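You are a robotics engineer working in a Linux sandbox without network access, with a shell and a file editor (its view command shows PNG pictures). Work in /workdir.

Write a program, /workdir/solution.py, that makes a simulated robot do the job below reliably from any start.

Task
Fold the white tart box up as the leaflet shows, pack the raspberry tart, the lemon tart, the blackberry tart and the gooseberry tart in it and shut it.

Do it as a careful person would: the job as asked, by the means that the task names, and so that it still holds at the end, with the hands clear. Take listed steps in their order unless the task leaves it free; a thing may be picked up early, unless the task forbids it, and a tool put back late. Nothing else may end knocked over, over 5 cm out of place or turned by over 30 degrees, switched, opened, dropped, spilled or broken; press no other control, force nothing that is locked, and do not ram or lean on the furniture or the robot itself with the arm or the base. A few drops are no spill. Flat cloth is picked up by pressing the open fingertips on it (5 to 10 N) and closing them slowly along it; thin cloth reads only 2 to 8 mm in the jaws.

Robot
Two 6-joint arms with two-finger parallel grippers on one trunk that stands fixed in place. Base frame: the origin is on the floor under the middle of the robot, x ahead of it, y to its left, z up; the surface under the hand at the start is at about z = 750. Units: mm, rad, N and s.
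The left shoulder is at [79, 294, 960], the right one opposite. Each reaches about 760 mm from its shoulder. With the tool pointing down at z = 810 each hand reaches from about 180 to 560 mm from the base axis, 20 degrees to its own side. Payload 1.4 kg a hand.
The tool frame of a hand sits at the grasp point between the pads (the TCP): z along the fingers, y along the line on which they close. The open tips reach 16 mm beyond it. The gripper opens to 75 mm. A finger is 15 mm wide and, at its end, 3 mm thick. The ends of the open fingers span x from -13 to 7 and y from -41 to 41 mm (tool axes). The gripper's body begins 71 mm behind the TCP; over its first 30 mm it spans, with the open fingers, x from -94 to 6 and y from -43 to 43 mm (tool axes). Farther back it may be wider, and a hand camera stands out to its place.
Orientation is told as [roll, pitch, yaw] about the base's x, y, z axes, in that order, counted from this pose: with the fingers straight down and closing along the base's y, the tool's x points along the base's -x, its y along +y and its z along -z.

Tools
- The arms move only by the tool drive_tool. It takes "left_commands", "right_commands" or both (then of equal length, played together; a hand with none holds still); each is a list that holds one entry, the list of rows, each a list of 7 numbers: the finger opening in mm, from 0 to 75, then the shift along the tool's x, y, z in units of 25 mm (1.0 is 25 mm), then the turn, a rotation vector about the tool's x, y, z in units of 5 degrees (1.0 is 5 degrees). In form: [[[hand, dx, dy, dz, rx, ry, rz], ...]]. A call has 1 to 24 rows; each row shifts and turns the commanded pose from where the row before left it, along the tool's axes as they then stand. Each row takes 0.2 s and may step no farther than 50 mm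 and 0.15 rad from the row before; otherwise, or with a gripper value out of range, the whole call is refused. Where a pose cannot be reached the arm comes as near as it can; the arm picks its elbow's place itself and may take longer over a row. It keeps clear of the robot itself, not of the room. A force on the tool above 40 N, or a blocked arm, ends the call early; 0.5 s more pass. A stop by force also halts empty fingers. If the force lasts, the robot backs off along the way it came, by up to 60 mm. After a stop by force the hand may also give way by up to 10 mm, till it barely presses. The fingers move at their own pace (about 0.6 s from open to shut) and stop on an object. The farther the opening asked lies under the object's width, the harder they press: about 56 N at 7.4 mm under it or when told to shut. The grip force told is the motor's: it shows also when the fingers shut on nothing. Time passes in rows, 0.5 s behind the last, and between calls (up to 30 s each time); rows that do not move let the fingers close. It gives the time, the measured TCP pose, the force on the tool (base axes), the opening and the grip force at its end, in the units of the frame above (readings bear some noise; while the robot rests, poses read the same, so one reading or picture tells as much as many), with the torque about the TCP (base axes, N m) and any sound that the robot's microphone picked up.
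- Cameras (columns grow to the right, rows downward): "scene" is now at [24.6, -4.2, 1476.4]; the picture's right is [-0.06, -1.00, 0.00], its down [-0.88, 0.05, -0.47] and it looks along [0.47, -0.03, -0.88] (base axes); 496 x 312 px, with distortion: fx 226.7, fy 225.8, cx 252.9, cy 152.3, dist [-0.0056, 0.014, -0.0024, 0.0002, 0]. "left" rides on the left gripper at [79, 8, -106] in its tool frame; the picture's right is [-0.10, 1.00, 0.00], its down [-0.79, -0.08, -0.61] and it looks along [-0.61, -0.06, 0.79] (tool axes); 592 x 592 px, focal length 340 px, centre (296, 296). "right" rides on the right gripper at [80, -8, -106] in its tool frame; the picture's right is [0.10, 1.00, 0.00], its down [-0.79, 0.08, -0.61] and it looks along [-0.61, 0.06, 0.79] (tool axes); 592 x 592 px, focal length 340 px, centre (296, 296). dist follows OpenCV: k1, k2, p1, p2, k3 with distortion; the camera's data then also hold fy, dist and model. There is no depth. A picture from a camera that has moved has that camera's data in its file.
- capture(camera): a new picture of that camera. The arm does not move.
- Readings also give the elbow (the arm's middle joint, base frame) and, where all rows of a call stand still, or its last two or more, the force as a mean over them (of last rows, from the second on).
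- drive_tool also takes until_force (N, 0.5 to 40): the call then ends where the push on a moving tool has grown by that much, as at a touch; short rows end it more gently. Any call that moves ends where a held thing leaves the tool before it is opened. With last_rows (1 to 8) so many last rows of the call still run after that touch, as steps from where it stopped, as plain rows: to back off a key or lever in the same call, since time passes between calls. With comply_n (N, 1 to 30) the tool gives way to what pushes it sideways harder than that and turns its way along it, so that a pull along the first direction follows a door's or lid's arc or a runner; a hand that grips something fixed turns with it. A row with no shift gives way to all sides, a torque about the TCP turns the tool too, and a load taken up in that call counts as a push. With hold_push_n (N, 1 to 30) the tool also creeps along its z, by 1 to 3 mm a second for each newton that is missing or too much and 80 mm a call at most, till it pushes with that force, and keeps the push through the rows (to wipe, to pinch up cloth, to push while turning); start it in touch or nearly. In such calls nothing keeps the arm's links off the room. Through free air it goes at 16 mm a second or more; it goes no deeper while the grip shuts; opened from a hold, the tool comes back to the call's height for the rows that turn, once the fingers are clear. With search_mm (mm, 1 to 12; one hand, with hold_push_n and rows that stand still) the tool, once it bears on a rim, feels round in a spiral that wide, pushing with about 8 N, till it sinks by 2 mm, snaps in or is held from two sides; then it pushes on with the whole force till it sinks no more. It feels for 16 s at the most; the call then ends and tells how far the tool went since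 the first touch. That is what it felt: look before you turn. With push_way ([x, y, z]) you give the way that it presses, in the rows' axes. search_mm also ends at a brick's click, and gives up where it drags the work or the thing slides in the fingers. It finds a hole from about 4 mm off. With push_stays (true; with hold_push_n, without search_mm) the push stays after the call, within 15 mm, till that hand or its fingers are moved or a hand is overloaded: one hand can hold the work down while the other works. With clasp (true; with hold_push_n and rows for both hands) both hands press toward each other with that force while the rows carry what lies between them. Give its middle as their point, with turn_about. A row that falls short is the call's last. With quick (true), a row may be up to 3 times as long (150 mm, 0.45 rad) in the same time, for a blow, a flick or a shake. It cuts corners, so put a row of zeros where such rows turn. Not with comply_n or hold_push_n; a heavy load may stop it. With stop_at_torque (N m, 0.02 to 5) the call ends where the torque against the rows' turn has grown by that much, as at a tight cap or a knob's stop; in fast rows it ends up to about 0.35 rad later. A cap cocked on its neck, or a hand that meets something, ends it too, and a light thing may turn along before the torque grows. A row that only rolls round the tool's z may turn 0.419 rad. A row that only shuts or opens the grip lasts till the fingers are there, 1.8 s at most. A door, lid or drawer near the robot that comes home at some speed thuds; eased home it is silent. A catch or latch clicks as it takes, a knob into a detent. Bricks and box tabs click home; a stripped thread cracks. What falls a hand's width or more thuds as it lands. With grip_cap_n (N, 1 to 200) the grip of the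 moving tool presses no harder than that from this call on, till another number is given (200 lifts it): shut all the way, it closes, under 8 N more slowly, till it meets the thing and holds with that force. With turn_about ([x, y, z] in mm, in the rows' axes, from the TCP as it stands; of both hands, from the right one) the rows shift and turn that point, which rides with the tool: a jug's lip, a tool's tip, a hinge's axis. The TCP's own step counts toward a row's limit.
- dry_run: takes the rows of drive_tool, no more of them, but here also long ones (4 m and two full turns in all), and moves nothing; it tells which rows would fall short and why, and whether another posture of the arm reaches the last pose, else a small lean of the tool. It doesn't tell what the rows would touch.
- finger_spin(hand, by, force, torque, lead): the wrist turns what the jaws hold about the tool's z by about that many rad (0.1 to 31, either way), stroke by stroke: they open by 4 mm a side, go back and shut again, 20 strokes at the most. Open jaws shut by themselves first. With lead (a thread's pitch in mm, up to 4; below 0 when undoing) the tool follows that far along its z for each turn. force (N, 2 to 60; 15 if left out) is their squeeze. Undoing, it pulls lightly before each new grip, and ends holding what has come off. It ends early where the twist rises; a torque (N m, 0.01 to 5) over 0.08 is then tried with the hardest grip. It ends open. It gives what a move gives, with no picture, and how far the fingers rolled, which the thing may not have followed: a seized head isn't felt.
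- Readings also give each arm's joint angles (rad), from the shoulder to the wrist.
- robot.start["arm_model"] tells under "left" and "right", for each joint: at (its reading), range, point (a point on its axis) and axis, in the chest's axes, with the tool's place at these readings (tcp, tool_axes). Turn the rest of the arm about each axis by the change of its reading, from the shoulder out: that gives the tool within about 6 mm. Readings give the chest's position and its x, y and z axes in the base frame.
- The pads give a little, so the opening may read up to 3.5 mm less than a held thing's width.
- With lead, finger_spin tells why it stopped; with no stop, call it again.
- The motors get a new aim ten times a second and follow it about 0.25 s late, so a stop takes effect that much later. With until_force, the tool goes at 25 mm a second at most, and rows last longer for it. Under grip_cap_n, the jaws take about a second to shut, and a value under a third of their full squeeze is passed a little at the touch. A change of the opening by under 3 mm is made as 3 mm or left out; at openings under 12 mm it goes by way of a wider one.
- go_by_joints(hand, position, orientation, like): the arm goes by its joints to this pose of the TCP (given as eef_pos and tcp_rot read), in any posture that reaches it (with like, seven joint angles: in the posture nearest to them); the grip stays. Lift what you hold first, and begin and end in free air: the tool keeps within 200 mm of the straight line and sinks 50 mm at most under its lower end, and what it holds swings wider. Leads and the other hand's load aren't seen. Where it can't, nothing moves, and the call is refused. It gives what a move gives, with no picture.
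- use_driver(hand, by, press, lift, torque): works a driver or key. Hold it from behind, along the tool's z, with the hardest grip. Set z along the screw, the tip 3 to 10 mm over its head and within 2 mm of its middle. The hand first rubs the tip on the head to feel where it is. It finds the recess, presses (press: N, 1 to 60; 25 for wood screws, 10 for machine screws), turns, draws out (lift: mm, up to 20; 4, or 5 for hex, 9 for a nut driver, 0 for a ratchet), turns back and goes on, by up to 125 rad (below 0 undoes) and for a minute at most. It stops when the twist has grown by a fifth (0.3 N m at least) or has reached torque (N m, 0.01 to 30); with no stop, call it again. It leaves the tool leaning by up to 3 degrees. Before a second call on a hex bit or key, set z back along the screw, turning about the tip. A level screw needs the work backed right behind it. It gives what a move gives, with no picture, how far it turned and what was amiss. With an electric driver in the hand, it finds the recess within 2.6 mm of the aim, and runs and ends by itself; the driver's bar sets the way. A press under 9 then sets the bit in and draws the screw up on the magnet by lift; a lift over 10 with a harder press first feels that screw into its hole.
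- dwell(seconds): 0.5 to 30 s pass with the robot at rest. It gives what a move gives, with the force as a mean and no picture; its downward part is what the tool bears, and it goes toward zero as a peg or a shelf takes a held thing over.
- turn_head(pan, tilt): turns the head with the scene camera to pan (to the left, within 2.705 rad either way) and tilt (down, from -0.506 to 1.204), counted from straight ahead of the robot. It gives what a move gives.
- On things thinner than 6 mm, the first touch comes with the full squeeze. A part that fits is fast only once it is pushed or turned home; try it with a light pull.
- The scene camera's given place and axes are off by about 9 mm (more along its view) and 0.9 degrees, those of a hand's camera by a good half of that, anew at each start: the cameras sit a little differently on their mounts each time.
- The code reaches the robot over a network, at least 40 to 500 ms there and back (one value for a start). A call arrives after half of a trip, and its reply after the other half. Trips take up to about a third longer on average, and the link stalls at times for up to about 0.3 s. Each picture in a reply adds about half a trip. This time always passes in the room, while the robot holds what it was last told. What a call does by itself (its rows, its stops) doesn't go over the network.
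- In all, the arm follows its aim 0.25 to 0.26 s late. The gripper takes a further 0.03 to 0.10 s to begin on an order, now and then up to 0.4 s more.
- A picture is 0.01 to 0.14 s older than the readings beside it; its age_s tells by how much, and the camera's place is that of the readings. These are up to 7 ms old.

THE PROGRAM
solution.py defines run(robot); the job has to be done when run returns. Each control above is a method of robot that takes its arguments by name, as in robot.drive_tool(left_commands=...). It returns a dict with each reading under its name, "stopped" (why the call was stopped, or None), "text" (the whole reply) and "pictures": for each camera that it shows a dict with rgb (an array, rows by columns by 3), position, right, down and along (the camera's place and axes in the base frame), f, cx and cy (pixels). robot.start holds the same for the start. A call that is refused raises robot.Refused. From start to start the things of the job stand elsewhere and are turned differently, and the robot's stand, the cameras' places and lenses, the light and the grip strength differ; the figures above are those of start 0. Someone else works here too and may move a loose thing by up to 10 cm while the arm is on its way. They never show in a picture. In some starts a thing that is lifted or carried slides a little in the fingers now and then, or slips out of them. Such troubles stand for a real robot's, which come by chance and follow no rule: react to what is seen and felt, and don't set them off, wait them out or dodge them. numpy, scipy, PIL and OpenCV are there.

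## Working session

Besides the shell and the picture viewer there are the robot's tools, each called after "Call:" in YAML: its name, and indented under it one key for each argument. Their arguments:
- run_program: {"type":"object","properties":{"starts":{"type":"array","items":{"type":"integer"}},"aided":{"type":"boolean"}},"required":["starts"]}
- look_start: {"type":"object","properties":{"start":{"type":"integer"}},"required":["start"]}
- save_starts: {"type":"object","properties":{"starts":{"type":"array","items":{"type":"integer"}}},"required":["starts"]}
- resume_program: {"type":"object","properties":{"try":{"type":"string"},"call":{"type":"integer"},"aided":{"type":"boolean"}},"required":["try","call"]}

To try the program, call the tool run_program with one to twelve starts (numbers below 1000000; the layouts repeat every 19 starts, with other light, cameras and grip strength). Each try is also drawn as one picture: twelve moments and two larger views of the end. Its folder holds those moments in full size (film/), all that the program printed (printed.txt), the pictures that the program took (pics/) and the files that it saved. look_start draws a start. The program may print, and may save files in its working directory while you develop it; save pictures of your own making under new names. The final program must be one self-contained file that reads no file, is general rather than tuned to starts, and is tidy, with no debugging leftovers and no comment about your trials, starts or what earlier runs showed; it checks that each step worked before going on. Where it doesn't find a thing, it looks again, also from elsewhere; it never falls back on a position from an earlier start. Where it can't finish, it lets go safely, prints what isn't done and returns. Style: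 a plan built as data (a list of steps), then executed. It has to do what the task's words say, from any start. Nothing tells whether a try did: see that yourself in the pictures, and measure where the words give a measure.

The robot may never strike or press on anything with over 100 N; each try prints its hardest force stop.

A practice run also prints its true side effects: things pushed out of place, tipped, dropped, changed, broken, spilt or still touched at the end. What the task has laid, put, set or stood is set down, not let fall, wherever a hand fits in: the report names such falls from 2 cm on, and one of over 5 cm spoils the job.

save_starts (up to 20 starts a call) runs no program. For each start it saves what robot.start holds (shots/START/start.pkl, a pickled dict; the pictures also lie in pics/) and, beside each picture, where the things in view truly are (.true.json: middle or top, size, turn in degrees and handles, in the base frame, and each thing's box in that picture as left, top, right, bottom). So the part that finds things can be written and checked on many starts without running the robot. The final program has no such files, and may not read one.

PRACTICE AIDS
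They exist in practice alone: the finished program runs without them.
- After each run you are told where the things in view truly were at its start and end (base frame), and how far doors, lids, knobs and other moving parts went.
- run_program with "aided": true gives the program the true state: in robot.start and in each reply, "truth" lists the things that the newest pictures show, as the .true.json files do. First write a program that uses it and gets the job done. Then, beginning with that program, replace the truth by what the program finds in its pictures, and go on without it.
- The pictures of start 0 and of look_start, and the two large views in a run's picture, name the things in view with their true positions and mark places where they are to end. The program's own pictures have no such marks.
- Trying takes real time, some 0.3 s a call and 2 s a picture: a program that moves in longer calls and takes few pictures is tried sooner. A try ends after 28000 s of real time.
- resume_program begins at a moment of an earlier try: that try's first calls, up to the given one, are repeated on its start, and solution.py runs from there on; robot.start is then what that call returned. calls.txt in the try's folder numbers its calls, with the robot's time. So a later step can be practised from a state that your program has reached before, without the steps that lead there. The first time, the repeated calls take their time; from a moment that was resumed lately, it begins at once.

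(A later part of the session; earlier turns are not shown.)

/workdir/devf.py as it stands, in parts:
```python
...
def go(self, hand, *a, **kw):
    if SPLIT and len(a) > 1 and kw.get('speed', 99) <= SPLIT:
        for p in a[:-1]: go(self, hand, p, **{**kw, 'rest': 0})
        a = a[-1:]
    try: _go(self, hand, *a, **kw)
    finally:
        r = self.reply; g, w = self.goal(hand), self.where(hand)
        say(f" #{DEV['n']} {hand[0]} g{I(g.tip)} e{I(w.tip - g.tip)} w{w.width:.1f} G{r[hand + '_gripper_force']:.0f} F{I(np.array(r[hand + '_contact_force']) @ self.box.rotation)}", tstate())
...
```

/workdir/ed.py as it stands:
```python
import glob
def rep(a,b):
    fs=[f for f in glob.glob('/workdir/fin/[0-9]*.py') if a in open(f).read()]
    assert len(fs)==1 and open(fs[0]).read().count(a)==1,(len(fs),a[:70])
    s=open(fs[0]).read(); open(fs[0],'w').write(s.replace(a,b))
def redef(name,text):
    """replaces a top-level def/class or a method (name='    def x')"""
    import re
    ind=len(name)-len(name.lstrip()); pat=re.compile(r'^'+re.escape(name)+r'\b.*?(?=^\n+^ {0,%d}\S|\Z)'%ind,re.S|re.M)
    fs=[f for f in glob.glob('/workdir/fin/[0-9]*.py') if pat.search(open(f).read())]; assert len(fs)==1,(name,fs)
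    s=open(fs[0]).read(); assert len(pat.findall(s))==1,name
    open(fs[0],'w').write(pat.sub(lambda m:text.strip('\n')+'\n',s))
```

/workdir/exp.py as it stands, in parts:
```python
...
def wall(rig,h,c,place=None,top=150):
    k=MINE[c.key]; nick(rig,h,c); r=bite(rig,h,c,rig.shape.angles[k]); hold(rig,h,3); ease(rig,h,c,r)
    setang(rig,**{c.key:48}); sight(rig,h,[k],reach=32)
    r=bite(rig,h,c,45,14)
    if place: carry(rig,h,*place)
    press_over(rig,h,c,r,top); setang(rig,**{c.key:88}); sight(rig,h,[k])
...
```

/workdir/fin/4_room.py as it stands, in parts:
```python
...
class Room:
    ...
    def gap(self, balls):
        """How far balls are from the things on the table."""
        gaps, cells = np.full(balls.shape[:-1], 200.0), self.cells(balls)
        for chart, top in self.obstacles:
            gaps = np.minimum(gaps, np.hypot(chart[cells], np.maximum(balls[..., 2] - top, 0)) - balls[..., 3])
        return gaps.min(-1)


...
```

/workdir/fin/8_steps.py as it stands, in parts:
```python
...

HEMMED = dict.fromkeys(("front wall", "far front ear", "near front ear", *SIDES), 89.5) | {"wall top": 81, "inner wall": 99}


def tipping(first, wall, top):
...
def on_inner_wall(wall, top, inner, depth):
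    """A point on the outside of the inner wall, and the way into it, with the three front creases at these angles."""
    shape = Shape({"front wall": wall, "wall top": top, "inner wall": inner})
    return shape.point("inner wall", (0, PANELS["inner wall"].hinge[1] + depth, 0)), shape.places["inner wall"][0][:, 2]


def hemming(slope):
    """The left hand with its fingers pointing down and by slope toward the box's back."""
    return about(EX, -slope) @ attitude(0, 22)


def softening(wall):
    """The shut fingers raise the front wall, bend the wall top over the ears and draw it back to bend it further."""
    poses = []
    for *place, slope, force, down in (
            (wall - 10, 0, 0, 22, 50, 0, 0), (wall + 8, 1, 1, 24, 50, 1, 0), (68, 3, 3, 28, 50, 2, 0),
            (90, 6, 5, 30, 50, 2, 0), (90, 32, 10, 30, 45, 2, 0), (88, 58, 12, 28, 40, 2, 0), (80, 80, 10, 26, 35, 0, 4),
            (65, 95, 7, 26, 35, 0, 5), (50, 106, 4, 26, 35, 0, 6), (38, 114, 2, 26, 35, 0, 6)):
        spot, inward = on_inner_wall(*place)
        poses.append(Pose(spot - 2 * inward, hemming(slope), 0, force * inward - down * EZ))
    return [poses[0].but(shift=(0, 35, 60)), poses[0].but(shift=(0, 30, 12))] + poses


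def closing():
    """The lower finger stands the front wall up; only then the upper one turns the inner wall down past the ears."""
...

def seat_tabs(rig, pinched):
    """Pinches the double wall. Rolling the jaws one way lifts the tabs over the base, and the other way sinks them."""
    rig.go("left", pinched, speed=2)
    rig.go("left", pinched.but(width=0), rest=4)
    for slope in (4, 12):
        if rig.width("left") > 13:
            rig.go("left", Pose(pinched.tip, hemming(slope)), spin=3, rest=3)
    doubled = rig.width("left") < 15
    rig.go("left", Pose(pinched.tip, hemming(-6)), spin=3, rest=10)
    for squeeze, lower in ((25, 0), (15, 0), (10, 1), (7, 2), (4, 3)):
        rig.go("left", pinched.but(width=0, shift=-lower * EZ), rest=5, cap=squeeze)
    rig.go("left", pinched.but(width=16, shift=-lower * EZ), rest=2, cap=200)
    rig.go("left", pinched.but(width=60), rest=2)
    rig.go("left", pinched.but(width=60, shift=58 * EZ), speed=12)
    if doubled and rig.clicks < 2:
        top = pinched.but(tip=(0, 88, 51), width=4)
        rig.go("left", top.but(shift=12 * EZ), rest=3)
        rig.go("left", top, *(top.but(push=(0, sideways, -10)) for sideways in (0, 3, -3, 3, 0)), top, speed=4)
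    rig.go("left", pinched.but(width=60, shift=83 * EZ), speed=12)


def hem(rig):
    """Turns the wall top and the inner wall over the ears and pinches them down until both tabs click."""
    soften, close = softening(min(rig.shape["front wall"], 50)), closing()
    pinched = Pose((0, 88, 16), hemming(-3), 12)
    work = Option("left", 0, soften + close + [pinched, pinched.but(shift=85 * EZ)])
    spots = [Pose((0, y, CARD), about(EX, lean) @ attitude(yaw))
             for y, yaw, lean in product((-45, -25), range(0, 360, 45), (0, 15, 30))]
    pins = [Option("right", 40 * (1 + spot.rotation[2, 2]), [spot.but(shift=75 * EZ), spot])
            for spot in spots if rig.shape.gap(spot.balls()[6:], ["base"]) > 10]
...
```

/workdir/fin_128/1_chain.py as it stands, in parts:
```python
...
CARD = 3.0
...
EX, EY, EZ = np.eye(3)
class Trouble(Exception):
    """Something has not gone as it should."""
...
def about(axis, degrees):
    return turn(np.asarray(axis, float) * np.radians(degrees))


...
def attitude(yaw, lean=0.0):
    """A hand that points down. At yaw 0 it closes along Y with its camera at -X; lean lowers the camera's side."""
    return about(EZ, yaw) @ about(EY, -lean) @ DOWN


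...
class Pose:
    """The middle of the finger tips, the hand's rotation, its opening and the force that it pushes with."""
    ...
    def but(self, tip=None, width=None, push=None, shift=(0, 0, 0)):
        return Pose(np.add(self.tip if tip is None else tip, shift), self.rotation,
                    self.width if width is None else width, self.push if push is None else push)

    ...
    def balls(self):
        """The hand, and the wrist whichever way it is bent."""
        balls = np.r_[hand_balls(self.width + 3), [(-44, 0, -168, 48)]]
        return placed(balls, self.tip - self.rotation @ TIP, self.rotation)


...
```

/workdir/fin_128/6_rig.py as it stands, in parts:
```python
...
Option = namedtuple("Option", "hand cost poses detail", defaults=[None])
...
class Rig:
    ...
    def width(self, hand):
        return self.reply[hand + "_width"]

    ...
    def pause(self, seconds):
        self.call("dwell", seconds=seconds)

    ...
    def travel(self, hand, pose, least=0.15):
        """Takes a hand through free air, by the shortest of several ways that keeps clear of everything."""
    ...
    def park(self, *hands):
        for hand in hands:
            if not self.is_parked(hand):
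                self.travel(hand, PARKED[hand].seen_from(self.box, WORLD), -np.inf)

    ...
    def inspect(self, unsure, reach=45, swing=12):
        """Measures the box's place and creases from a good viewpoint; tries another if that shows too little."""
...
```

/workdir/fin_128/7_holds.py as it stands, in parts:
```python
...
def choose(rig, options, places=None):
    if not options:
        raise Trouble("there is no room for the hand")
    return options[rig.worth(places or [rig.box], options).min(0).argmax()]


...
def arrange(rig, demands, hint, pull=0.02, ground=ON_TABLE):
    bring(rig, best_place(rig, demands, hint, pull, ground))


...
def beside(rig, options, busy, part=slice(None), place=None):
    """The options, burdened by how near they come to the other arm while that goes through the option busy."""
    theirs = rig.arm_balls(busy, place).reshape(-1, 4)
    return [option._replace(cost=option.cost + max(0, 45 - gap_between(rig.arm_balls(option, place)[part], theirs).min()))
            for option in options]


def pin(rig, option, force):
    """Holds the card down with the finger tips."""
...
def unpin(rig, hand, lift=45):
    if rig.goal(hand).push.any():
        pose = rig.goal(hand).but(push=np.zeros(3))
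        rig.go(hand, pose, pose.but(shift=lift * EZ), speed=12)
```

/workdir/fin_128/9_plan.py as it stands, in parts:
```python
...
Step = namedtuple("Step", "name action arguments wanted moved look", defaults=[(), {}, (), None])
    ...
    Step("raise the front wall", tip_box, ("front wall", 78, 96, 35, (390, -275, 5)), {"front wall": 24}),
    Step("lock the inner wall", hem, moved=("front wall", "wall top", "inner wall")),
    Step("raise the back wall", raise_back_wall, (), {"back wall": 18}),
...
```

```bash
cd /workdir; cat devf.py; cp -r fin fin_129pre; python3 - <<'E'
from ed import *
redef('def softening','''def softening(wall, inset):
    """The shut fingers raise the front wall, bend the wall top over the ears and draw it back to bend it further."""
    poses = []
    for *place, slope, force, down in (
            (wall - 10, 0, 0, 26, 50, 0, 0), (wall + 8, 1, 1, 28, 50, 1, 0), (68, 3, 3, 32, 50, 2, 0),
            (90, 6, 5, 34, 50, 2, 0), (90, 32, 10, 35, 45, 3, 0), (88, 58, 12, 34, 40, 3, 1), (80, 80, 10, 32, 35, 1, 4),
            (65, 95, 7, 30, 35, 0, 5), (50, 106, 4, 28, 35, 0, 6), (38, 114, 2, 26, 35, 0, 6)):
        spot, inward = on_inner_wall(*place)
        poses.append(Pose(spot - 2 * inward - inset * EY, hemming(slope), 0, force * inward - down * EZ))
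    return [poses[0].but(shift=(0, 35, 60)), poses[0].but(shift=(0, 30, 12))] + poses
''')
redef('def hem(','''def pin_for_hem(rig):
    """Sets the box where the left hand can work on the front wall, and holds its base down with the right."""
    work = Option("left", 0, softening(45, 0) + closing() + [PINCHED, PINCHED.but(shift=85 * EZ)])
    spots = [Pose((0, y, CARD), about(EX, lean) @ attitude(yaw))
             for y, yaw, lean in product((-45, -25), range(0, 360, 45), (0, 15, 30))]
    pins = [Option("right", 40 * (1 + spot.rotation[2, 2]), [spot.but(shift=75 * EZ), spot])
            for spot in spots if rig.shape.gap(spot.balls()[6:], ["base"]) > 10]
    arrange(rig, [[work], pins], (380, -185, -10), 0.08)
    rig.park("left")
    pin(rig, choose(rig, beside(rig, pins, work)), 12)


def bend_wall_top(rig):
    """Creases the wall top, so that it gives before the inner wall does. Each new attempt reaches further in."""
    pin_for_hem(rig)
    path = softening(min(rig.shape["front wall"], 50), 3 * rig.attempt)
    rig.travel("left", path[0])
    rig.go("left", *path[1:3], speed=8, cap=200)
    rig.go("left", *path[3:], speed=4)
    rig.pause(7)
    free = path[-1].but(push=np.zeros(3))
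    rig.go("left", free, free.but(shift=(0, 15, 25)), free.but(shift=(0, 45, 40)), speed=6)
    rig.shape = rig.shape.but({"front wall": 44, "wall top": 60})
    unpin(rig, "right", 80)
    rig.inspect({"front wall": (28, 64), "wall top": (10, 82)}, 20, 6)


def hem(rig):
    """Turns the wall top and the inner wall over the ears and pinches them down until both tabs click."""
    pin_for_hem(rig)
    if rig.shape["front wall"] > 75:
        rig.travel("left", PINCHED.but(width=50, shift=60 * EZ))
        rig.go("left", PINCHED.but(width=50), speed=8, cap=200)
    else:
        path = closing()
        rig.travel("left", path[0])
        rig.go("left", path[1], speed=8, cap=200)
        rig.go("left", *path[2:4], speed=4)
        rig.go("left", *path[4:], speed=3, spin=3)
        rig.pause(2)
    rig.shape = rig.shape.but(HEMMED)
    seat_tabs(rig)
    unpin(rig, "right", 80)
    if rig.clicks < 2:
        rig.shape = rig.shape.but({} if rig.clicks else SPRUNG)
        raise Trouble("the tabs have not both clicked")
    rig.locked = HEMMED
''')
redef('def seat_tabs','''def seat_tabs(rig):
    """Pinches the double wall. Rolling the jaws one way lifts the tabs over the base, and the other way sinks them."""
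    rig.go("left", PINCHED, speed=2)
    rig.go("left", PINCHED.but(width=0), rest=4)
    for slope in (4, 12):
        if rig.width("left") > 13:
            rig.go("left", Pose(PINCHED.tip, hemming(slope)), spin=3, rest=3)
    doubled = rig.width("left") < 15
    rig.go("left", Pose(PINCHED.tip, hemming(-6)), spin=3, rest=10)
    for squeeze, lower in ((25, 0), (15, 0), (10, 1), (7, 2), (4, 3)):
        rig.go("left", PINCHED.but(width=0, shift=-lower * EZ), rest=5, cap=squeeze)
    rig.go("left", PINCHED.but(width=16, shift=-lower * EZ), rest=2, cap=200)
    rig.go("left", PINCHED.but(width=60), rest=2)
    rig.go("left", PINCHED.but(width=60, shift=58 * EZ), speed=12)
    if doubled and rig.clicks < 2:
        top = PINCHED.but(tip=(0, 88, 51), width=4)
        rig.go("left", top.but(shift=12 * EZ), rest=3)
        rig.go("left", top, *(top.but(push=(0, sideways, -10)) for sideways in (0, 3, -3, 3, 0)), top, speed=4)
    rig.go("left", PINCHED.but(width=60, shift=83 * EZ), speed=12)
''')
rep('''    return about(EX, -slope) @ attitude(0, 22)
''','''    return about(EX, -slope) @ attitude(0, 22)


PINCHED = Pose((0, 88, 16), hemming(-3), 12)
''')
rep('''| {"wall top": 81, "inner wall": 99}
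''','''| {"wall top": 81, "inner wall": 99}
SPRUNG = {"front wall": 50, "wall top": 50, "inner wall": 60}
''')
rep('''    Step("lock the inner wall"''','''    Step("bend the wall top over", bend_wall_top, (), {"wall top": 42}, ("front wall",)),
    Step("lock the inner wall"''')
E
grep -n 'step\b.*[0-9]\|STEP' dry.py | head
```

```text
# ===== DEV HOOKS (not part of the final program)
import pickle, io, base64, builtins, time, traceback
builtins.DEVG = globals(); RESUME = FIRST = None; SPLIT = 0; TRIES = 9; UPTO = 99; DEV = {'n': 0, 'A': {}, 'B': None, 'T': {}, 'step': 0}
np.set_printoptions(linewidth=200, suppress=True, precision=1)
SHORT = {'right side': 'NS', 'left side': 'FS', 'right front ear': 'NFe', 'left front ear': 'FFe', 'right back ear': 'NBe', 'left back ear': 'FBe',
         'front wall': 'FW', 'wall top': 'WT', 'inner wall': 'IW', 'back wall': 'BW', 'lid': 'LID', 'right lid wing': 'NW', 'left lid wing': 'FWg', 'lid flap': 'FL'}
MINE = {'NS': 'near side', 'FS': 'far side', 'NFe': 'near front ear', 'FFe': 'far front ear', 'NBe': 'near back ear', 'FBe': 'far back ear', 'FW': 'front wall', 'WT': 'wall top', 'IW': 'inner wall', 'BW': 'back wall', 'LID': 'lid', 'NW': 'near wing', 'FWg': 'far wing', 'FL': 'flap'}
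INV = {v: k for k, v in MINE.items()}
def say(*a):
    with open('log.txt', 'a') as f: print(*a, file=f)
def I(v): return str(np.round(v).astype(int).tolist()).replace(' ', '')
def learn(r):
    for t in r.get('truth', []):
        n = t['name']
        if n == 'white tart box': DEV['B'] = t
        elif 'now' in t and n[15:] in SHORT: DEV['A'][SHORT[n[15:]]] = t['now']
        elif n.endswith(' tart') or 'sheet' in n: DEV['T'][n.split()[0]] = t
def tframe():
    b = DEV['B']; return b and Frame(b['centre'][0], b['centre'][1], b['yaw'] % 360 - 180)
def tstate():
    b = DEV['B']
    return (f"B{I(tframe().values)}" + (f"z{b['centre'][2]:.0f}" if b['centre'][2] > 753 else '') + ' ' + ' '.join(f"{k}{v:.0f}" for k, v in sorted(DEV['A'].items()) if abs(v) >= 1.5)) if b else ''
def dump(o):
    with open('rec.pkl', 'ab') as f: pickle.dump(o, f)
_call = Rig.call
def call(self, control, **kw):
    _call(self, control, **kw); DEV['n'] += 1; r = self.reply; learn(r)
    dump(dict(n=DEV['n'], control=control, r={k: v for k, v in r.items() if k != 'pictures'}))
    extra = [l for l in r['text'].split('\n') if 'heard' in l or 'out of reach' in l]
    if r['stopped'] or extra: say(f"!#{DEV['n']}", (r['stopped'] or '')[:110], *extra)
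    if control == 'dwell': say(f" #{DEV['n']} dwell", tstate())
Rig.call = call
_go = Rig.go
def go(self, hand, *a, **kw):
    if SPLIT and len(a) > 1 and kw.get('speed', 99) <= SPLIT:
        for p in a[:-1]: go(self, hand, p, **{**kw, 'rest': 0})
        a = a[-1:]
    try: _go(self, hand, *a, **kw)
    finally:
        r = self.reply; g, w = self.goal(hand), self.where(hand)
        say(f" #{DEV['n']} {hand[0]} g{I(g.tip)} e{I(w.tip - g.tip)} w{w.width:.1f} G{r[hand + '_gripper_force']:.0f} F{I(np.array(r[hand + '_contact_force']) @ self.box.rotation)}", tstate())
Rig.go = go
Rig.note_gap = lambda self, hand, gap: gap < 0.7 and say('! travel share', hand, round(gap, 2))
_view = Rig.view
def view(self, camera):
    v = _view(self, camera); DEV['view'] = v
    dump(dict(n=DEV['n'], control='view', camera=camera, png=cv2.imencode('.png', v.rgb)[1], focal=v.focal, centre=v.centre, pose=v.pose, hidden=np.packbits(v.hidden), backed=np.packbits(v.backed),
              usual=self.tints.get(camera), box=self.box.values, angles=self.shape.angles, B=DEV['B'], A=dict(DEV['A']), T=dict(DEV['T']), step=DEV['step']))
    return v
Rig.view = view
_locate = locate
def locate(view, box, shape, reach, swing, unsure):
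    dump(dict(n=DEV['n'], control='locate', args=(reach, swing, unsure)))
    try: f = _locate(view, box, shape, reach, swing, unsure)
    except Trouble: say(f"? #{DEV['n']} locate failed r{reach}", tstate()); raise
    t = tframe()
    say(f"= #{DEV['n']} {'scene' if view.size[0] < 500 else 'hand'} r{reach} share{f.share:.2f} len{f.length:.0f} moved{I(f.box.values - box.values)}", f"err{I(f.box.values - t.values)} cam{I(f.pose[0] - view.pose[0])}" if t else I(f.box.values),
        *[f"{INV[k]}={f.shape[k]:.0f}/{DEV['A'].get(INV[k], -99):.0f}" for k in INV if k in unsure or (t and abs(f.shape[k] - DEV['A'].get(INV[k], f.shape[k])) > 6)])
    return f
locate.__globals__['locate'] = locate
def traced(name, text):
    f = globals()[name]
    def g(*a, **k):
        t = time.process_time(); o = f(*a, **k); t = time.process_time() - t
        say(f"* {name}", text(o, *a, **k), f"{t:.0f}s" if t > 3 else ''); return o
    globals()[name] = g
def otext(rig, o):
    d = o.detail; d = d[0] if isinstance(d, tuple) else d; d = getattr(d, 'grip', d)
    return f"{o.hand} comfort{rig.comfort([rig.box], [o])[0, 0]:.0f} cost{o.cost:.0f} " + (f"{d.name} al{d.along:.0f} lean{d.lean:.0f} f{d.flip}" if isinstance(d, Grip) else f"z{I(o.poses[-1].rotation[:, 2] * 100)} x{I(o.poses[-1].rotation[:, 0] * 100)} at{I(o.poses[-1].tip)}")
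traced('choose', lambda o, rig, *a: otext(rig, o))
traced('take_side_to', lambda o, rig, *a: otext(rig, o))
traced('best_route', lambda o, rig, *a: otext(rig, o))
traced('best_place', lambda o, rig, demands, hint, *a: f"{I(rig.box.values)}->{I(o.values)} hint{hint} worth{I([rig.worth([o], d).max() for d in demands])} space{free_space(rig, [o], ON_TABLE)[0]:.0f}")
traced('fit_errors', lambda o, arms, guess: f"moved{I(o.values - guess.values)} " + (f"err{(o.values - tframe().values).round(1)} " if DEV['B'] else '') + ' '.join(f"{a.hand} n{len(a.sightings)} rms{np.sqrt(np.mean(a.misfits(a.errors, o)[15:] ** 2)):.1f} tips{a.tips is not None}" for a in arms))
traced('find_tarts', lambda o, rig, v: ' '.join(f"{k[0]}{I(p[:2] - DEV['T'][k]['centre'][:2]) if k in DEV['T'] else I(p[:2])}" for k, p in rig.tarts.items()) + f" sheet{rig.sheet is not None and I(rig.sheet.values)}")
traced('spot_tarts', lambda o, rig, hand, near: ' '.join(f"{k[0]}{I(p[:2])}" + (f"/{I(tframe().local(DEV['T'][k]['centre']))}" if k in DEV['T'] else '') for k, p in o.items()))
_CLS = {k: v for k, v in globals().items() if isinstance(v, type) and v.__module__ == Rig.__module__}
class _P(pickle.Pickler):
    def persistent_id(s, o): return 'robot' if o is DEV.get('robot') else None
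    def reducer_override(s, o):
        if isinstance(o, type) and _CLS.get(o.__name__) is o: return eval, (f"__import__('builtins').DEVG['_CLS']['{o.__name__}']",)
        return NotImplemented
def checkpoint(rig, i):
    import zlib
    r = copy(rig); r.reply = {k: v for k, v in rig.reply.items() if k != 'pictures'}; r.last_views = {}
    for h, v in rig.last_views.items():
        v = copy(v); v.rgb = v.tint = v.tone = None; v.dark = v.backed = v.hidden; r.last_views[h] = v
    f = io.BytesIO(); _P(f).dump((r, {k: v for k, v in DEV.items() if k not in ('robot', 'view')}))
    open(f"ck_{i:02d}_{DEV['n']}.pkl", 'wb').write(zlib.compress(f.getvalue()))
_carry_out = carry_out
def carry_out(rig, step):
    i = DEV['step'] = PLAN0.index(step); checkpoint(rig, i); say(f"== {i} {step.name} #{DEV['n']} t{rig.reply['t']:.0f}", tstate())
    return _carry_out(rig, step)
_recover = recover
def recover(rig, step):
    DEV['f'] = DEV.get('f', 0) + 1
    if DEV['f'] >= TRIES: raise KeyError('enough')
    return _recover(rig, step)
_print = print
def print(*a, **k):
    if 'file' not in k: say('!!', *a)
    _print(*a, **k)
_run, _Rig, PLAN0 = run, Rig, list(PLAN)
def run(robot):
    import zlib
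    DEV['robot'] = robot; learn(robot.start); g = globals(); first = 0
    if RESUME:
        class U(pickle.Unpickler):
            def persistent_load(s, pid): return robot
        rig, d = U(io.BytesIO(zlib.decompress(base64.b64decode(RESUME)))).load(); DEV.update(d); rig.sheet = Frame(*rig.sheet[:2], 0) if isinstance(rig.sheet, np.ndarray) else rig.sheet; rig.__dict__.setdefault('other_shapes', []); rig.__dict__.setdefault('locked', HEMMED if rig.clicks >= 2 else {}); first = d['step'] if FIRST is None else FIRST; rig.sheet is None or rig.sort_things()
    else: rig = Rig(robot)
    PLAN[:] = PLAN0[first:UPTO]; g['Rig'] = lambda r: rig
    try: _run(robot)
    except KeyError as e: say('!! CRASH', '' if 'enough' in str(e) else traceback.format_exc()[-900:])
    except Exception: say('!! CRASH', traceback.format_exc()[-900:])
    finally: g['Rig'] = _Rig
    if UPTO < len(PLAN0): DEV['step'] = UPTO; checkpoint(rig, UPTO)
    say(f"== end #{DEV['n']} t{rig.reply['t']:.0f}", tstate())
_see_lid = see_lid
def see_lid(rig):
    _see_lid(rig); say('* see_lid', I([rig.shape[k] for k in (*HINGES, 'flap')]), tstate())
PRE = 0; DZ = 0; DY = 0
_lower_lid, _tuck_options = lower_lid, tuck_options
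def lower_lid(rig):
    if PRE and not rig.attempt: fold_flap(rig, "flap", FLAP_FOLD, SHUTTING_PLACE)
    _lower_lid(rig)
def tuck_options(rig):
    return [o._replace(poses=[p.but(shift=(0, DY, DZ)) for p in o.poses]) if not rig.attempt else o for o in _tuck_options(rig)]
1:"""dry.py RUN STEP [upto]: plays the plan from a checkpoint on an ideal robot with ideal sight (planner check)"""
4:run,step=sys.argv[1],int(sys.argv[2]); ck=None if run[0]=='L' else sorted(glob.glob('/workdir/runs/'+run.replace('/','_start')+('' if '/' in run else '*')+f'/ck_{step:02d}_*.pkl'))[-1]
11:    if l.startswith('=='): S['step']=l.split()[1]; return False
14:    if b: print(S['step'],re.sub(r' [zx]\[.*?\]| hint\(.*?\)','',l.strip())[:110])
29:    if g<25 or room<1.5 or bg<28 or (rg<5 and G['DEV']['step'] not in range(14,19)): G['say'](f"! tight {h} arms{g:.0f} joints{room:.1f} body{bg:.0f} things{rg:.0f} at{G['I'](rig.goal(h).tip)}")
```

```bash
cd /workdir; for s in 57 58 61; do echo "--- $s"; n=$(grep -n '^!#.*force' runs/128_start$s/log.txt | head -1 | cut -d: -f1); sed -n "$((n-7)),$((n+3))p" runs/128_start$s/log.txt | cut -c1-190; done; sed -n 95,215p fin/8_steps.py
```

```text
--- 57
 #102 r g[104,0,8] e[-1,1,-1] w74.5 G0 F[3,4,-2] B[381,-160,-19] FS12 NBe-14 NFe-14 NS88
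 #103 r g[104,0,8] e[0,2,0] w74.5 G0 F[-4,-1,1] B[381,-160,-19] FS12 NBe-14 NFe-14 NS88
 #104 r g[104,0,8] e[0,0,-1] w74.5 G0 F[3,3,0] B[381,-160,-19] FS12 NBe-14 NFe-14 NS88
 #105 r g[104,0,3] e[-1,0,0] w74.2 G0 F[3,2,24] B[381,-160,-19] FS12 NBe-14 NFe-14 NS88
 #106 r g[101,0,3] e[-1,2,0] w69.3 G1 F[4,3,21] B[381,-160,-19] FS13 NBe-14 NFe-14 NS88
 #107 r g[96,0,3] e[3,3,1] w66.4 G7 F[5,1,20] B[381,-160,-19] FS14 NBe-14 NFe-14 NS88
 #109 r g[95,0,18] e[3,3,0] w45.2 G6 F[2,0,18] B[372,-157,-18] FS38 NBe-14 NFe-14 NS87
!#110 stopped in row 3 (right hand): the force on the tool passed its limit at 40 N (the readings are from after the
 #111 r g[100,1,19] e[0,0,0] w47.8 G0 F[2,4,-2] B[371,-157,-18] FS17 NBe-14 NFe-14 NS87
!! stand the other side up: stopped in row 3 (right hand): the force on the tool passed its limit at 40 N (the readings are from after the stop); the commanded pose is now the measured one
 #112 r g[100,1,19] e[4,0,3] w61.8 G0 F[2,3,1] B[370,-157,-18] FS17 NBe-14 NFe-14 NS87
--- 58
 #68 r g[104,0,9] e[-3,2,-1] w75.0 G0 F[-5,0,2] B[391,-232,28] FS9
= #69 hand r12 share0.95 len244 moved[2,1,1] err[16,14,3] cam[0,0,2]
 #70 r g[104,0,8] e[-2,1,0] w75.0 G0 F[-7,0,0] B[391,-232,28] FS9
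 #71 r g[104,0,8] e[0,0,0] w75.0 G0 F[-7,1,2] B[391,-232,28] FS9
 #72 r g[104,0,3] e[-1,-1,3] w75.0 G0 F[-1,2,26] B[391,-232,28] FS9
 #73 r g[101,0,3] e[0,-1,3] w68.9 G2 F[4,2,20] B[391,-231,28] FS10
 #74 r g[96,0,3] e[5,-1,4] w66.6 G9 F[4,4,20] B[390,-232,28] FS12
!#75 stopped in row 21 (right hand): the force on the tool passed its limit at 40 N (the readings are from after th
 #76 r g[101,0,16] e[0,0,0] w55.0 G0 F[-1,1,1] B[388,-233,28] FS13
!! stand one side up: stopped in row 21 (right hand): the force on the tool passed its limit at 40 N (the readings are from after the stop); the commanded pose is now the measured one
 #77 r g[101,0,16] e[6,-1,3] w68.9 G0 F[3,0,3] B[388,-233,28] FS13
--- 61
 #139 r g[-114,0,72] e[1,0,-3] w49.5 G0 F[1,1,-3] B[396,-226,-11] FBe-21 FFe-21 FS88 NS51
 #140 r g[-151,0,134] e[-4,-5,-4] w74.5 G0 F[2,1,2] B[396,-226,-11] FBe-21 FFe-21 FS88 NS51
= #141 hand r45 share1.00 len944 moved[5,-3,1] err[-10,4,1] cam[0,0,-6] NS=48/51 FS=95/88
* best_place [386,-222,-10]->[375,-165,-20] hint(360, -215, -20) worth[19] space15 
 #143 r g[-112,-27,67] e[-6,-3,-3] w55.8 G0 F[-1,1,2] B[396,-226,-11] FBe-21 FFe-21 FS88 NS51
= #144 hand r25 share0.96 len524 moved[-3,0,-1] err[-13,4,0] cam[0,0,0] FS=95/88
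 #145 r g[-112,0,20] e[-2,-3,-2] w55.8 G0 F[0,-1,2] B[396,-226,-11] FBe-21 FFe-21 FS88 NS51
!#146 stopped in row 6 (right hand): the force on the tool passed its limit at 41 N (the readings are from after the
 #147 r g[-93,1,27] e[0,0,0] w2.7 G15 F[0,-1,2] B[390,-223,-11] FBe-21 FFe-21 FS88 NS88
!! stand the other side up: stopped in row 6 (right hand): the force on the tool passed its limit at 41 N (the readings are from after the stop); the commanded pose is now the measured one
 #148 r g[-93,1,27] e[-1,-1,0] w60.1 G0 F[1,-1,0] B[408,-230,-13] FBe-21 FFe-21 FS88 NS51

# ---------------------------------------------------------------- the sides


class Pinch:
    """A hand over a flat side wall, with one finger on the base and the other beyond the wall's edge."""

    def __init__(self, grip):
        panel = PANELS[grip.name]
        self.grip, self.out, self.axis, self.length = grip, panel.out, panel.axis, panel.length
        self.hinge = panel.hinge + panel.axis * grip.along + EZ * CARD / 2
        self.rotation = grip.on(Shape({grip.name: 90})).rotation

    def pose(self, inside, roll, width, height=0, press=0, jaws=None):
        """The inner tip stands so far inside the crease, and the hand is rolled about it."""
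        tilt = about(self.axis, roll)
        return Pose(self.hinge - inside * self.out + height * EZ + tilt @ self.out * width / 2, tilt @ self.rotation,
                    width if jaws is None else jaws, -press * EZ)

    def span(self, inside, angle, overlap, length=None):
        """Roll and opening for the wall at this angle, with its edge (or a point nearer) so far up the outer finger."""
        x, z = np.array([cos(angle), sin(angle)]) * (length or self.length) + (inside, 0)
        width = np.sqrt(x * x + z * z - overlap * overlap)
        return np.degrees(np.arctan2(z, x) - np.arctan2(overlap, width)), width

    def biting(self, angle, overlap, width=None, out=0):
        """The upright hand with the wall's edge so far up its outer finger."""
        width = overlap / np.tan(np.radians(angle)) + CARD / sin(angle) if width is None else width
        edge = self.hinge + self.out * (self.length * cos(angle) + CARD / 2 * sin(angle))
        return Pose(edge + self.out * (out - width / 2) + EZ * (self.length * sin(angle) - CARD - overlap), self.rotation, width)


def pinch_options(rig, sides):
    options = []
    for side in sides:
        for grip in grips(side, (-45, -22, 0, 22, 45), (-12, 0, 12)):
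            pinch = Pinch(grip)
            poses = [pinch.pose(20, 0, 75, 30), pinch.pose(20, -2, 75), pinch.pose(14, 34, 58),
                     grip.around(Shape({side: 50}), Shape({side: 90}), 50).back(45)]
            if min(rig.shape.but({side: 0}).gap(pose.balls()[8:], family(side)) for pose in poses) > 3:
                cost = abs(grip.along) / 10 + abs(grip.lean) / 2
                options += [Option(hand, cost + (hand == "left") * 2, poses, pinch) for hand in HANDS]
    return options


def nick(rig, hand, pinch, angle):
    """Pinches a wall by its edge and rolls the hand, so that the crease keeps a first bend."""
    flat, press = angle < 5, 14
    roll, overlap, squeeze = (-2.2, 0, 13) if flat else (-0.5, pinch.length * sin(angle) + 0.5, 8)
    top = 38 + 1.2 * angle
    rig.go(hand, pinch.pose(20, roll, 75, 6), speed=6, rest=2)
    rig.glance(hand, 12, 3)
    rig.go(hand, pinch.pose(20, roll, 75, 5), rest=1)
    rig.settle(hand)
    rig.go(hand, pinch.pose(20, roll, 75), pinch.pose(20, roll, 75, press=press), speed=3, rest=2)
    press += np.clip(0.6 * (22 - rig.reply[hand + "_contact_force"][2]), -4, 6)
    closing = [pinch.pose(20 + flat * (width - 75) / 4, roll, width, press=press) for width in (72, 69, *range(68, 59, -1))]
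    rig.go(hand, *closing[:2], speed=99, cap=200)
    rig.go(hand, *(pose.but(width=0) for pose in closing[2:]), speed=99, rest=2, cap=squeeze)
    width = rig.width(hand)
    inside = width - pinch.length * cos(angle)
    if inside > 5:
        path = [pinch.pose(inside, early, width, 0, press, 0) for early in np.arange(roll, 3, 0.6)]
        path += [pinch.pose(inside, *pinch.span(inside, now, overlap), 0, press, 0) for now in np.arange(angle + 6, top + 1, 2)]
        rig.go(hand, *path, speed=99, rest=20)
        roll = pinch.span(inside, top, overlap)[0]
    inside = max(inside, 5)
    opening = np.linspace(rig.width(hand), 75, 5)[1:]
    rig.go(hand, *(pinch.pose(inside, roll, width, press=8) for width in opening), speed=99, cap=200)
    rig.go(hand, pinch.pose(inside, roll, 75), pinch.pose(inside, roll, 75, 8), pinch.pose(inside, 0, 75, 8),
           pinch.pose(20, 0, 75, 30), spin=5)
    rig.shape = rig.shape.but({pinch.grip.name: rest_after(top)})


def bite(rig, hand, pinch, angle):
    """Shuts the upright jaws on a wall that stands up a little, which draws it upright between them."""
    overlap, grip = min(pinch.length * sin(angle) - 4, 14), pinch.grip
    width = pinch.biting(angle, overlap).width
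    rig.go(hand, pinch.biting(angle, overlap, 75, 10), speed=5, rest=1)
    rig.go(hand, pinch.biting(angle, overlap, width + 6, 3), speed=4, rest=2, cap=200)
    path = [pinch.biting(now, overlap) for now in (angle, angle, *np.arange(angle, 88.1, 2))]
    rig.go(hand, *(pose.but(width=(pose.width - 12) * (pose.width > 24)) for pose in path), speed=99)
    rig.pause(4)
    rig.shape = rig.shape.but({grip.name: 50 if rig.width(hand) > 1 else angle})
    let_side_go(rig, hand, Grip(grip.name, grip.along, pinch.length - overlap, grip.lean, grip.flip))


def raise_side(rig, sides):
    """Brings the handiest of these side walls a stage further up."""
    options = pinch_options(rig, sides)
    if max(rig.shape[side] for side in SIDES) > 35:
        ground = np.r_[ON_TABLE * [1, 0.8, 1], [PANELS[sides[0]].out * 150]]
        arrange(rig, [options], (385, -225, -10), ground=ground)
    for i, option in enumerate(options):
        pinch = option.detail
        depth = rig.room.depth[rig.room.cells(rig.box.world(pinch.hinge + 57 * pinch.out))]
        options[i] = option._replace(cost=option.cost + 2 * max(0, 5 - depth) - rig.shape[pinch.grip.name])
    hand, _, poses, pinch = choose(rig, options)
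    side = pinch.grip.name
    rig.park(OTHER[hand])
    rig.travel(hand, poses[0])
    rig.sight(hand)
    (bite if rig.shape[side] > 14.5 else nick)(rig, hand, pinch, rig.shape[side])
    rig.inspect({side: (0, 64)})


def fold_side(rig, side):
    """Folds a side wall far over, so that it springs back upright."""
    stages = [rig.shape.but({side: angle}) for angle in (90, 120, 150, 88)]
    options = grip_options(rig.shape, grips(side, (-45, -20, 0, 20, 45), range(-40, 41, 10), 28), stages, 56)
    option = take_side_to(rig, options, (385, -230, -10) if side == "far side" else (360, -215, -20))
    hand, grip = option.hand, option.detail[0]
    lead(rig, hand, grip, stages[0], stages[2], 4, press=4)
    rig.pause(8)
    lead(rig, hand, grip, stages[2], stages[3], 7, press=2)
    leave(rig, hand, grip.on(stages[3]))
    rig.shape = rig.shape.but({side: 87} | dict.fromkeys(family(side)[1:], -14))
    rig.inspect({side: (44, 100)})


def stand_sides(rig, count):
```

```bash
cd /workdir; for s in 66 68 71 70; do echo "--- $s"; for n in $(grep -n '^!! .*not where' runs/128_start$s/log.txt | cut -d: -f1); do sed -n "$((n-4)),$((n))p" runs/128_start$s/log.txt | cut -c1-170 | sed -E 's/ (FBe|FFe|NBe|NFe|IW|WT|FW)[0-9]+//g'; done; done; echo; n=$(grep -n 'own way' runs/128_start68/log.txt | head -1 | cut -d: -f1); sed -n "$((n-5)),$((n+1))p" runs/128_start68/log.txt | cut -c1-250 | sed -E 's/ (FBe|FFe|NBe|NFe|IW|WT|FW)[0-9]+//g'
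```

```text
--- 66
* best_place [509,-233,-34]->[509,-233,-34] hint(410, -130, 0) worth[18] space100 
* choose right comfort33 cost2 flap al-45 lean24 f1 
 #371 r g[23,-351,133] e[-3,1,1] w72.2 G0 F[0,0,1] B[496,-251,-36] BW31 FS90 FWg99 LID-3 NS90 NW98
? #372 locate failed r25 B[496,-251,-36] BW31 FS90 FWg99 LID-3 NS90 NW98
!! fold the flap in: the box is not where it should be
--- 68
* best_place [408,-186,-9]->[408,-186,-9] hint(410, -130, 0) worth[17] space49 
* choose right comfort29 cost3 flap al-45 lean48 f1 
 #393 r g[4,-335,134] e[0,4,2] w72.0 G0 F[-1,1,2] B[412,-189,-8] BW32 FS91 FWg98 LID-3 NS91 NW98
? #394 locate failed r25 B[412,-189,-8] BW32 FS91 FWg98 LID-3 NS91 NW98
!! fold the flap in: the box is not where it should be
--- 71
* best_place [407,-128,-3]->[407,-128,-3] hint(410, -130, 0) worth[18] space28 
* choose right comfort20 cost1 flap al0 lean36 f1 
 #401 r g[-32,-342,138] e[-4,3,-1] w71.8 G0 F[1,0,2] B[401,-121,-3] BW32 FS90 FWg99 LID-3 NS92 NW98
? #402 locate failed r25 B[401,-121,-3] BW32 FS90 FWg99 LID-3 NS92 NW98
!! fold the flap in: the box is not where it should be
--- 70
= #127 hand r45 share0.77 len964 moved[2,-4,1] err[-9,5,0] cam[0,0,-5] NS=52/5
* best_place [383,-89,8]->[375,-165,-20] hint(360, -215, -20) worth[19] space15 
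 #128 r g[-110,-28,69] e[-3,-2,-2] w55.8 G0 F[0,0,2] B[392,-94,8] FBe-20 FFe-20 FS89 NS5
? #129 locate failed r25 B[392,-94,8] FBe-20 FFe-20 FS89 NS5
!! stand the other side up: the box is not where it should be
= #136 hand r20 share0.80 len996 moved[5,2,0] err[-9,4,0] cam[0,0,-5] NS=51/5
* best_place [383,-90,8]->[375,-165,-20] hint(360, -215, -20) worth[17] space15 
 #137 r g[-111,-27,69] e[-3,-1,-1] w55.8 G0 F[0,0,2] B[392,-94,8] FBe-20 FFe-20 FS89 NS5
? #138 locate failed r25 B[392,-94,8] FBe-20 FFe-20 FS89 NS5
!! stand the other side up: the box is not where it should be
= #224 hand r45 share0.96 len908 moved[-7,63,0] err[-14,-3,1] cam[0,-1,1]
* choose right comfort78 cost0 far side al0 lean0 f1 
 #225 r g[85,0,83] e[-3,1,-1] w55.5 G0 F[-5,-1,0] B[337,-244,-1] FBe-20 FFe-20 FS87 NBe-13 NFe-13 NS87
? #226 locate failed r25 B[337,-244,-1] FBe-20 FFe-20 FS87 NBe-13 NFe-13 NS87
!! turn the four ears in: the box is not where it should be

 #112 r g[-137,54,134] e[-2,-1,-1] w74.6 G0 F[1,0,2] B[364,-313,-16] FBe-20 FFe-19 FS88 NS48
= #113 hand r45 share0.91 len900 moved[14,-9,-1] err[-1,-2,0] cam[0,0,-2] NS=50/48 FS=97/88
* best_place [363,-315,-16]->[465,-240,-44] hint(360, -215, -20) worth[19] space17 
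!#114  right hand out of reach, approached as far as the arm can: row 12 (row 12: the arm would meet the robot's body; short by 5.0 mm and 0.052 rad)
 #115 r g[-221,-30,188] e[0,0,0] w55.6 G0 F[-2,1,-2] B[364,-313,-16] FBe-20 FFe-19 FS88 NS48
!! stand the other side up: the right arm is in the robot's own way
 #116 r g[-221,-30,188] e[0,0,0] w69.5 G0 F[-1,-1,0] B[364,-313,-16] FBe-20 FFe-19 FS88 NS48
```

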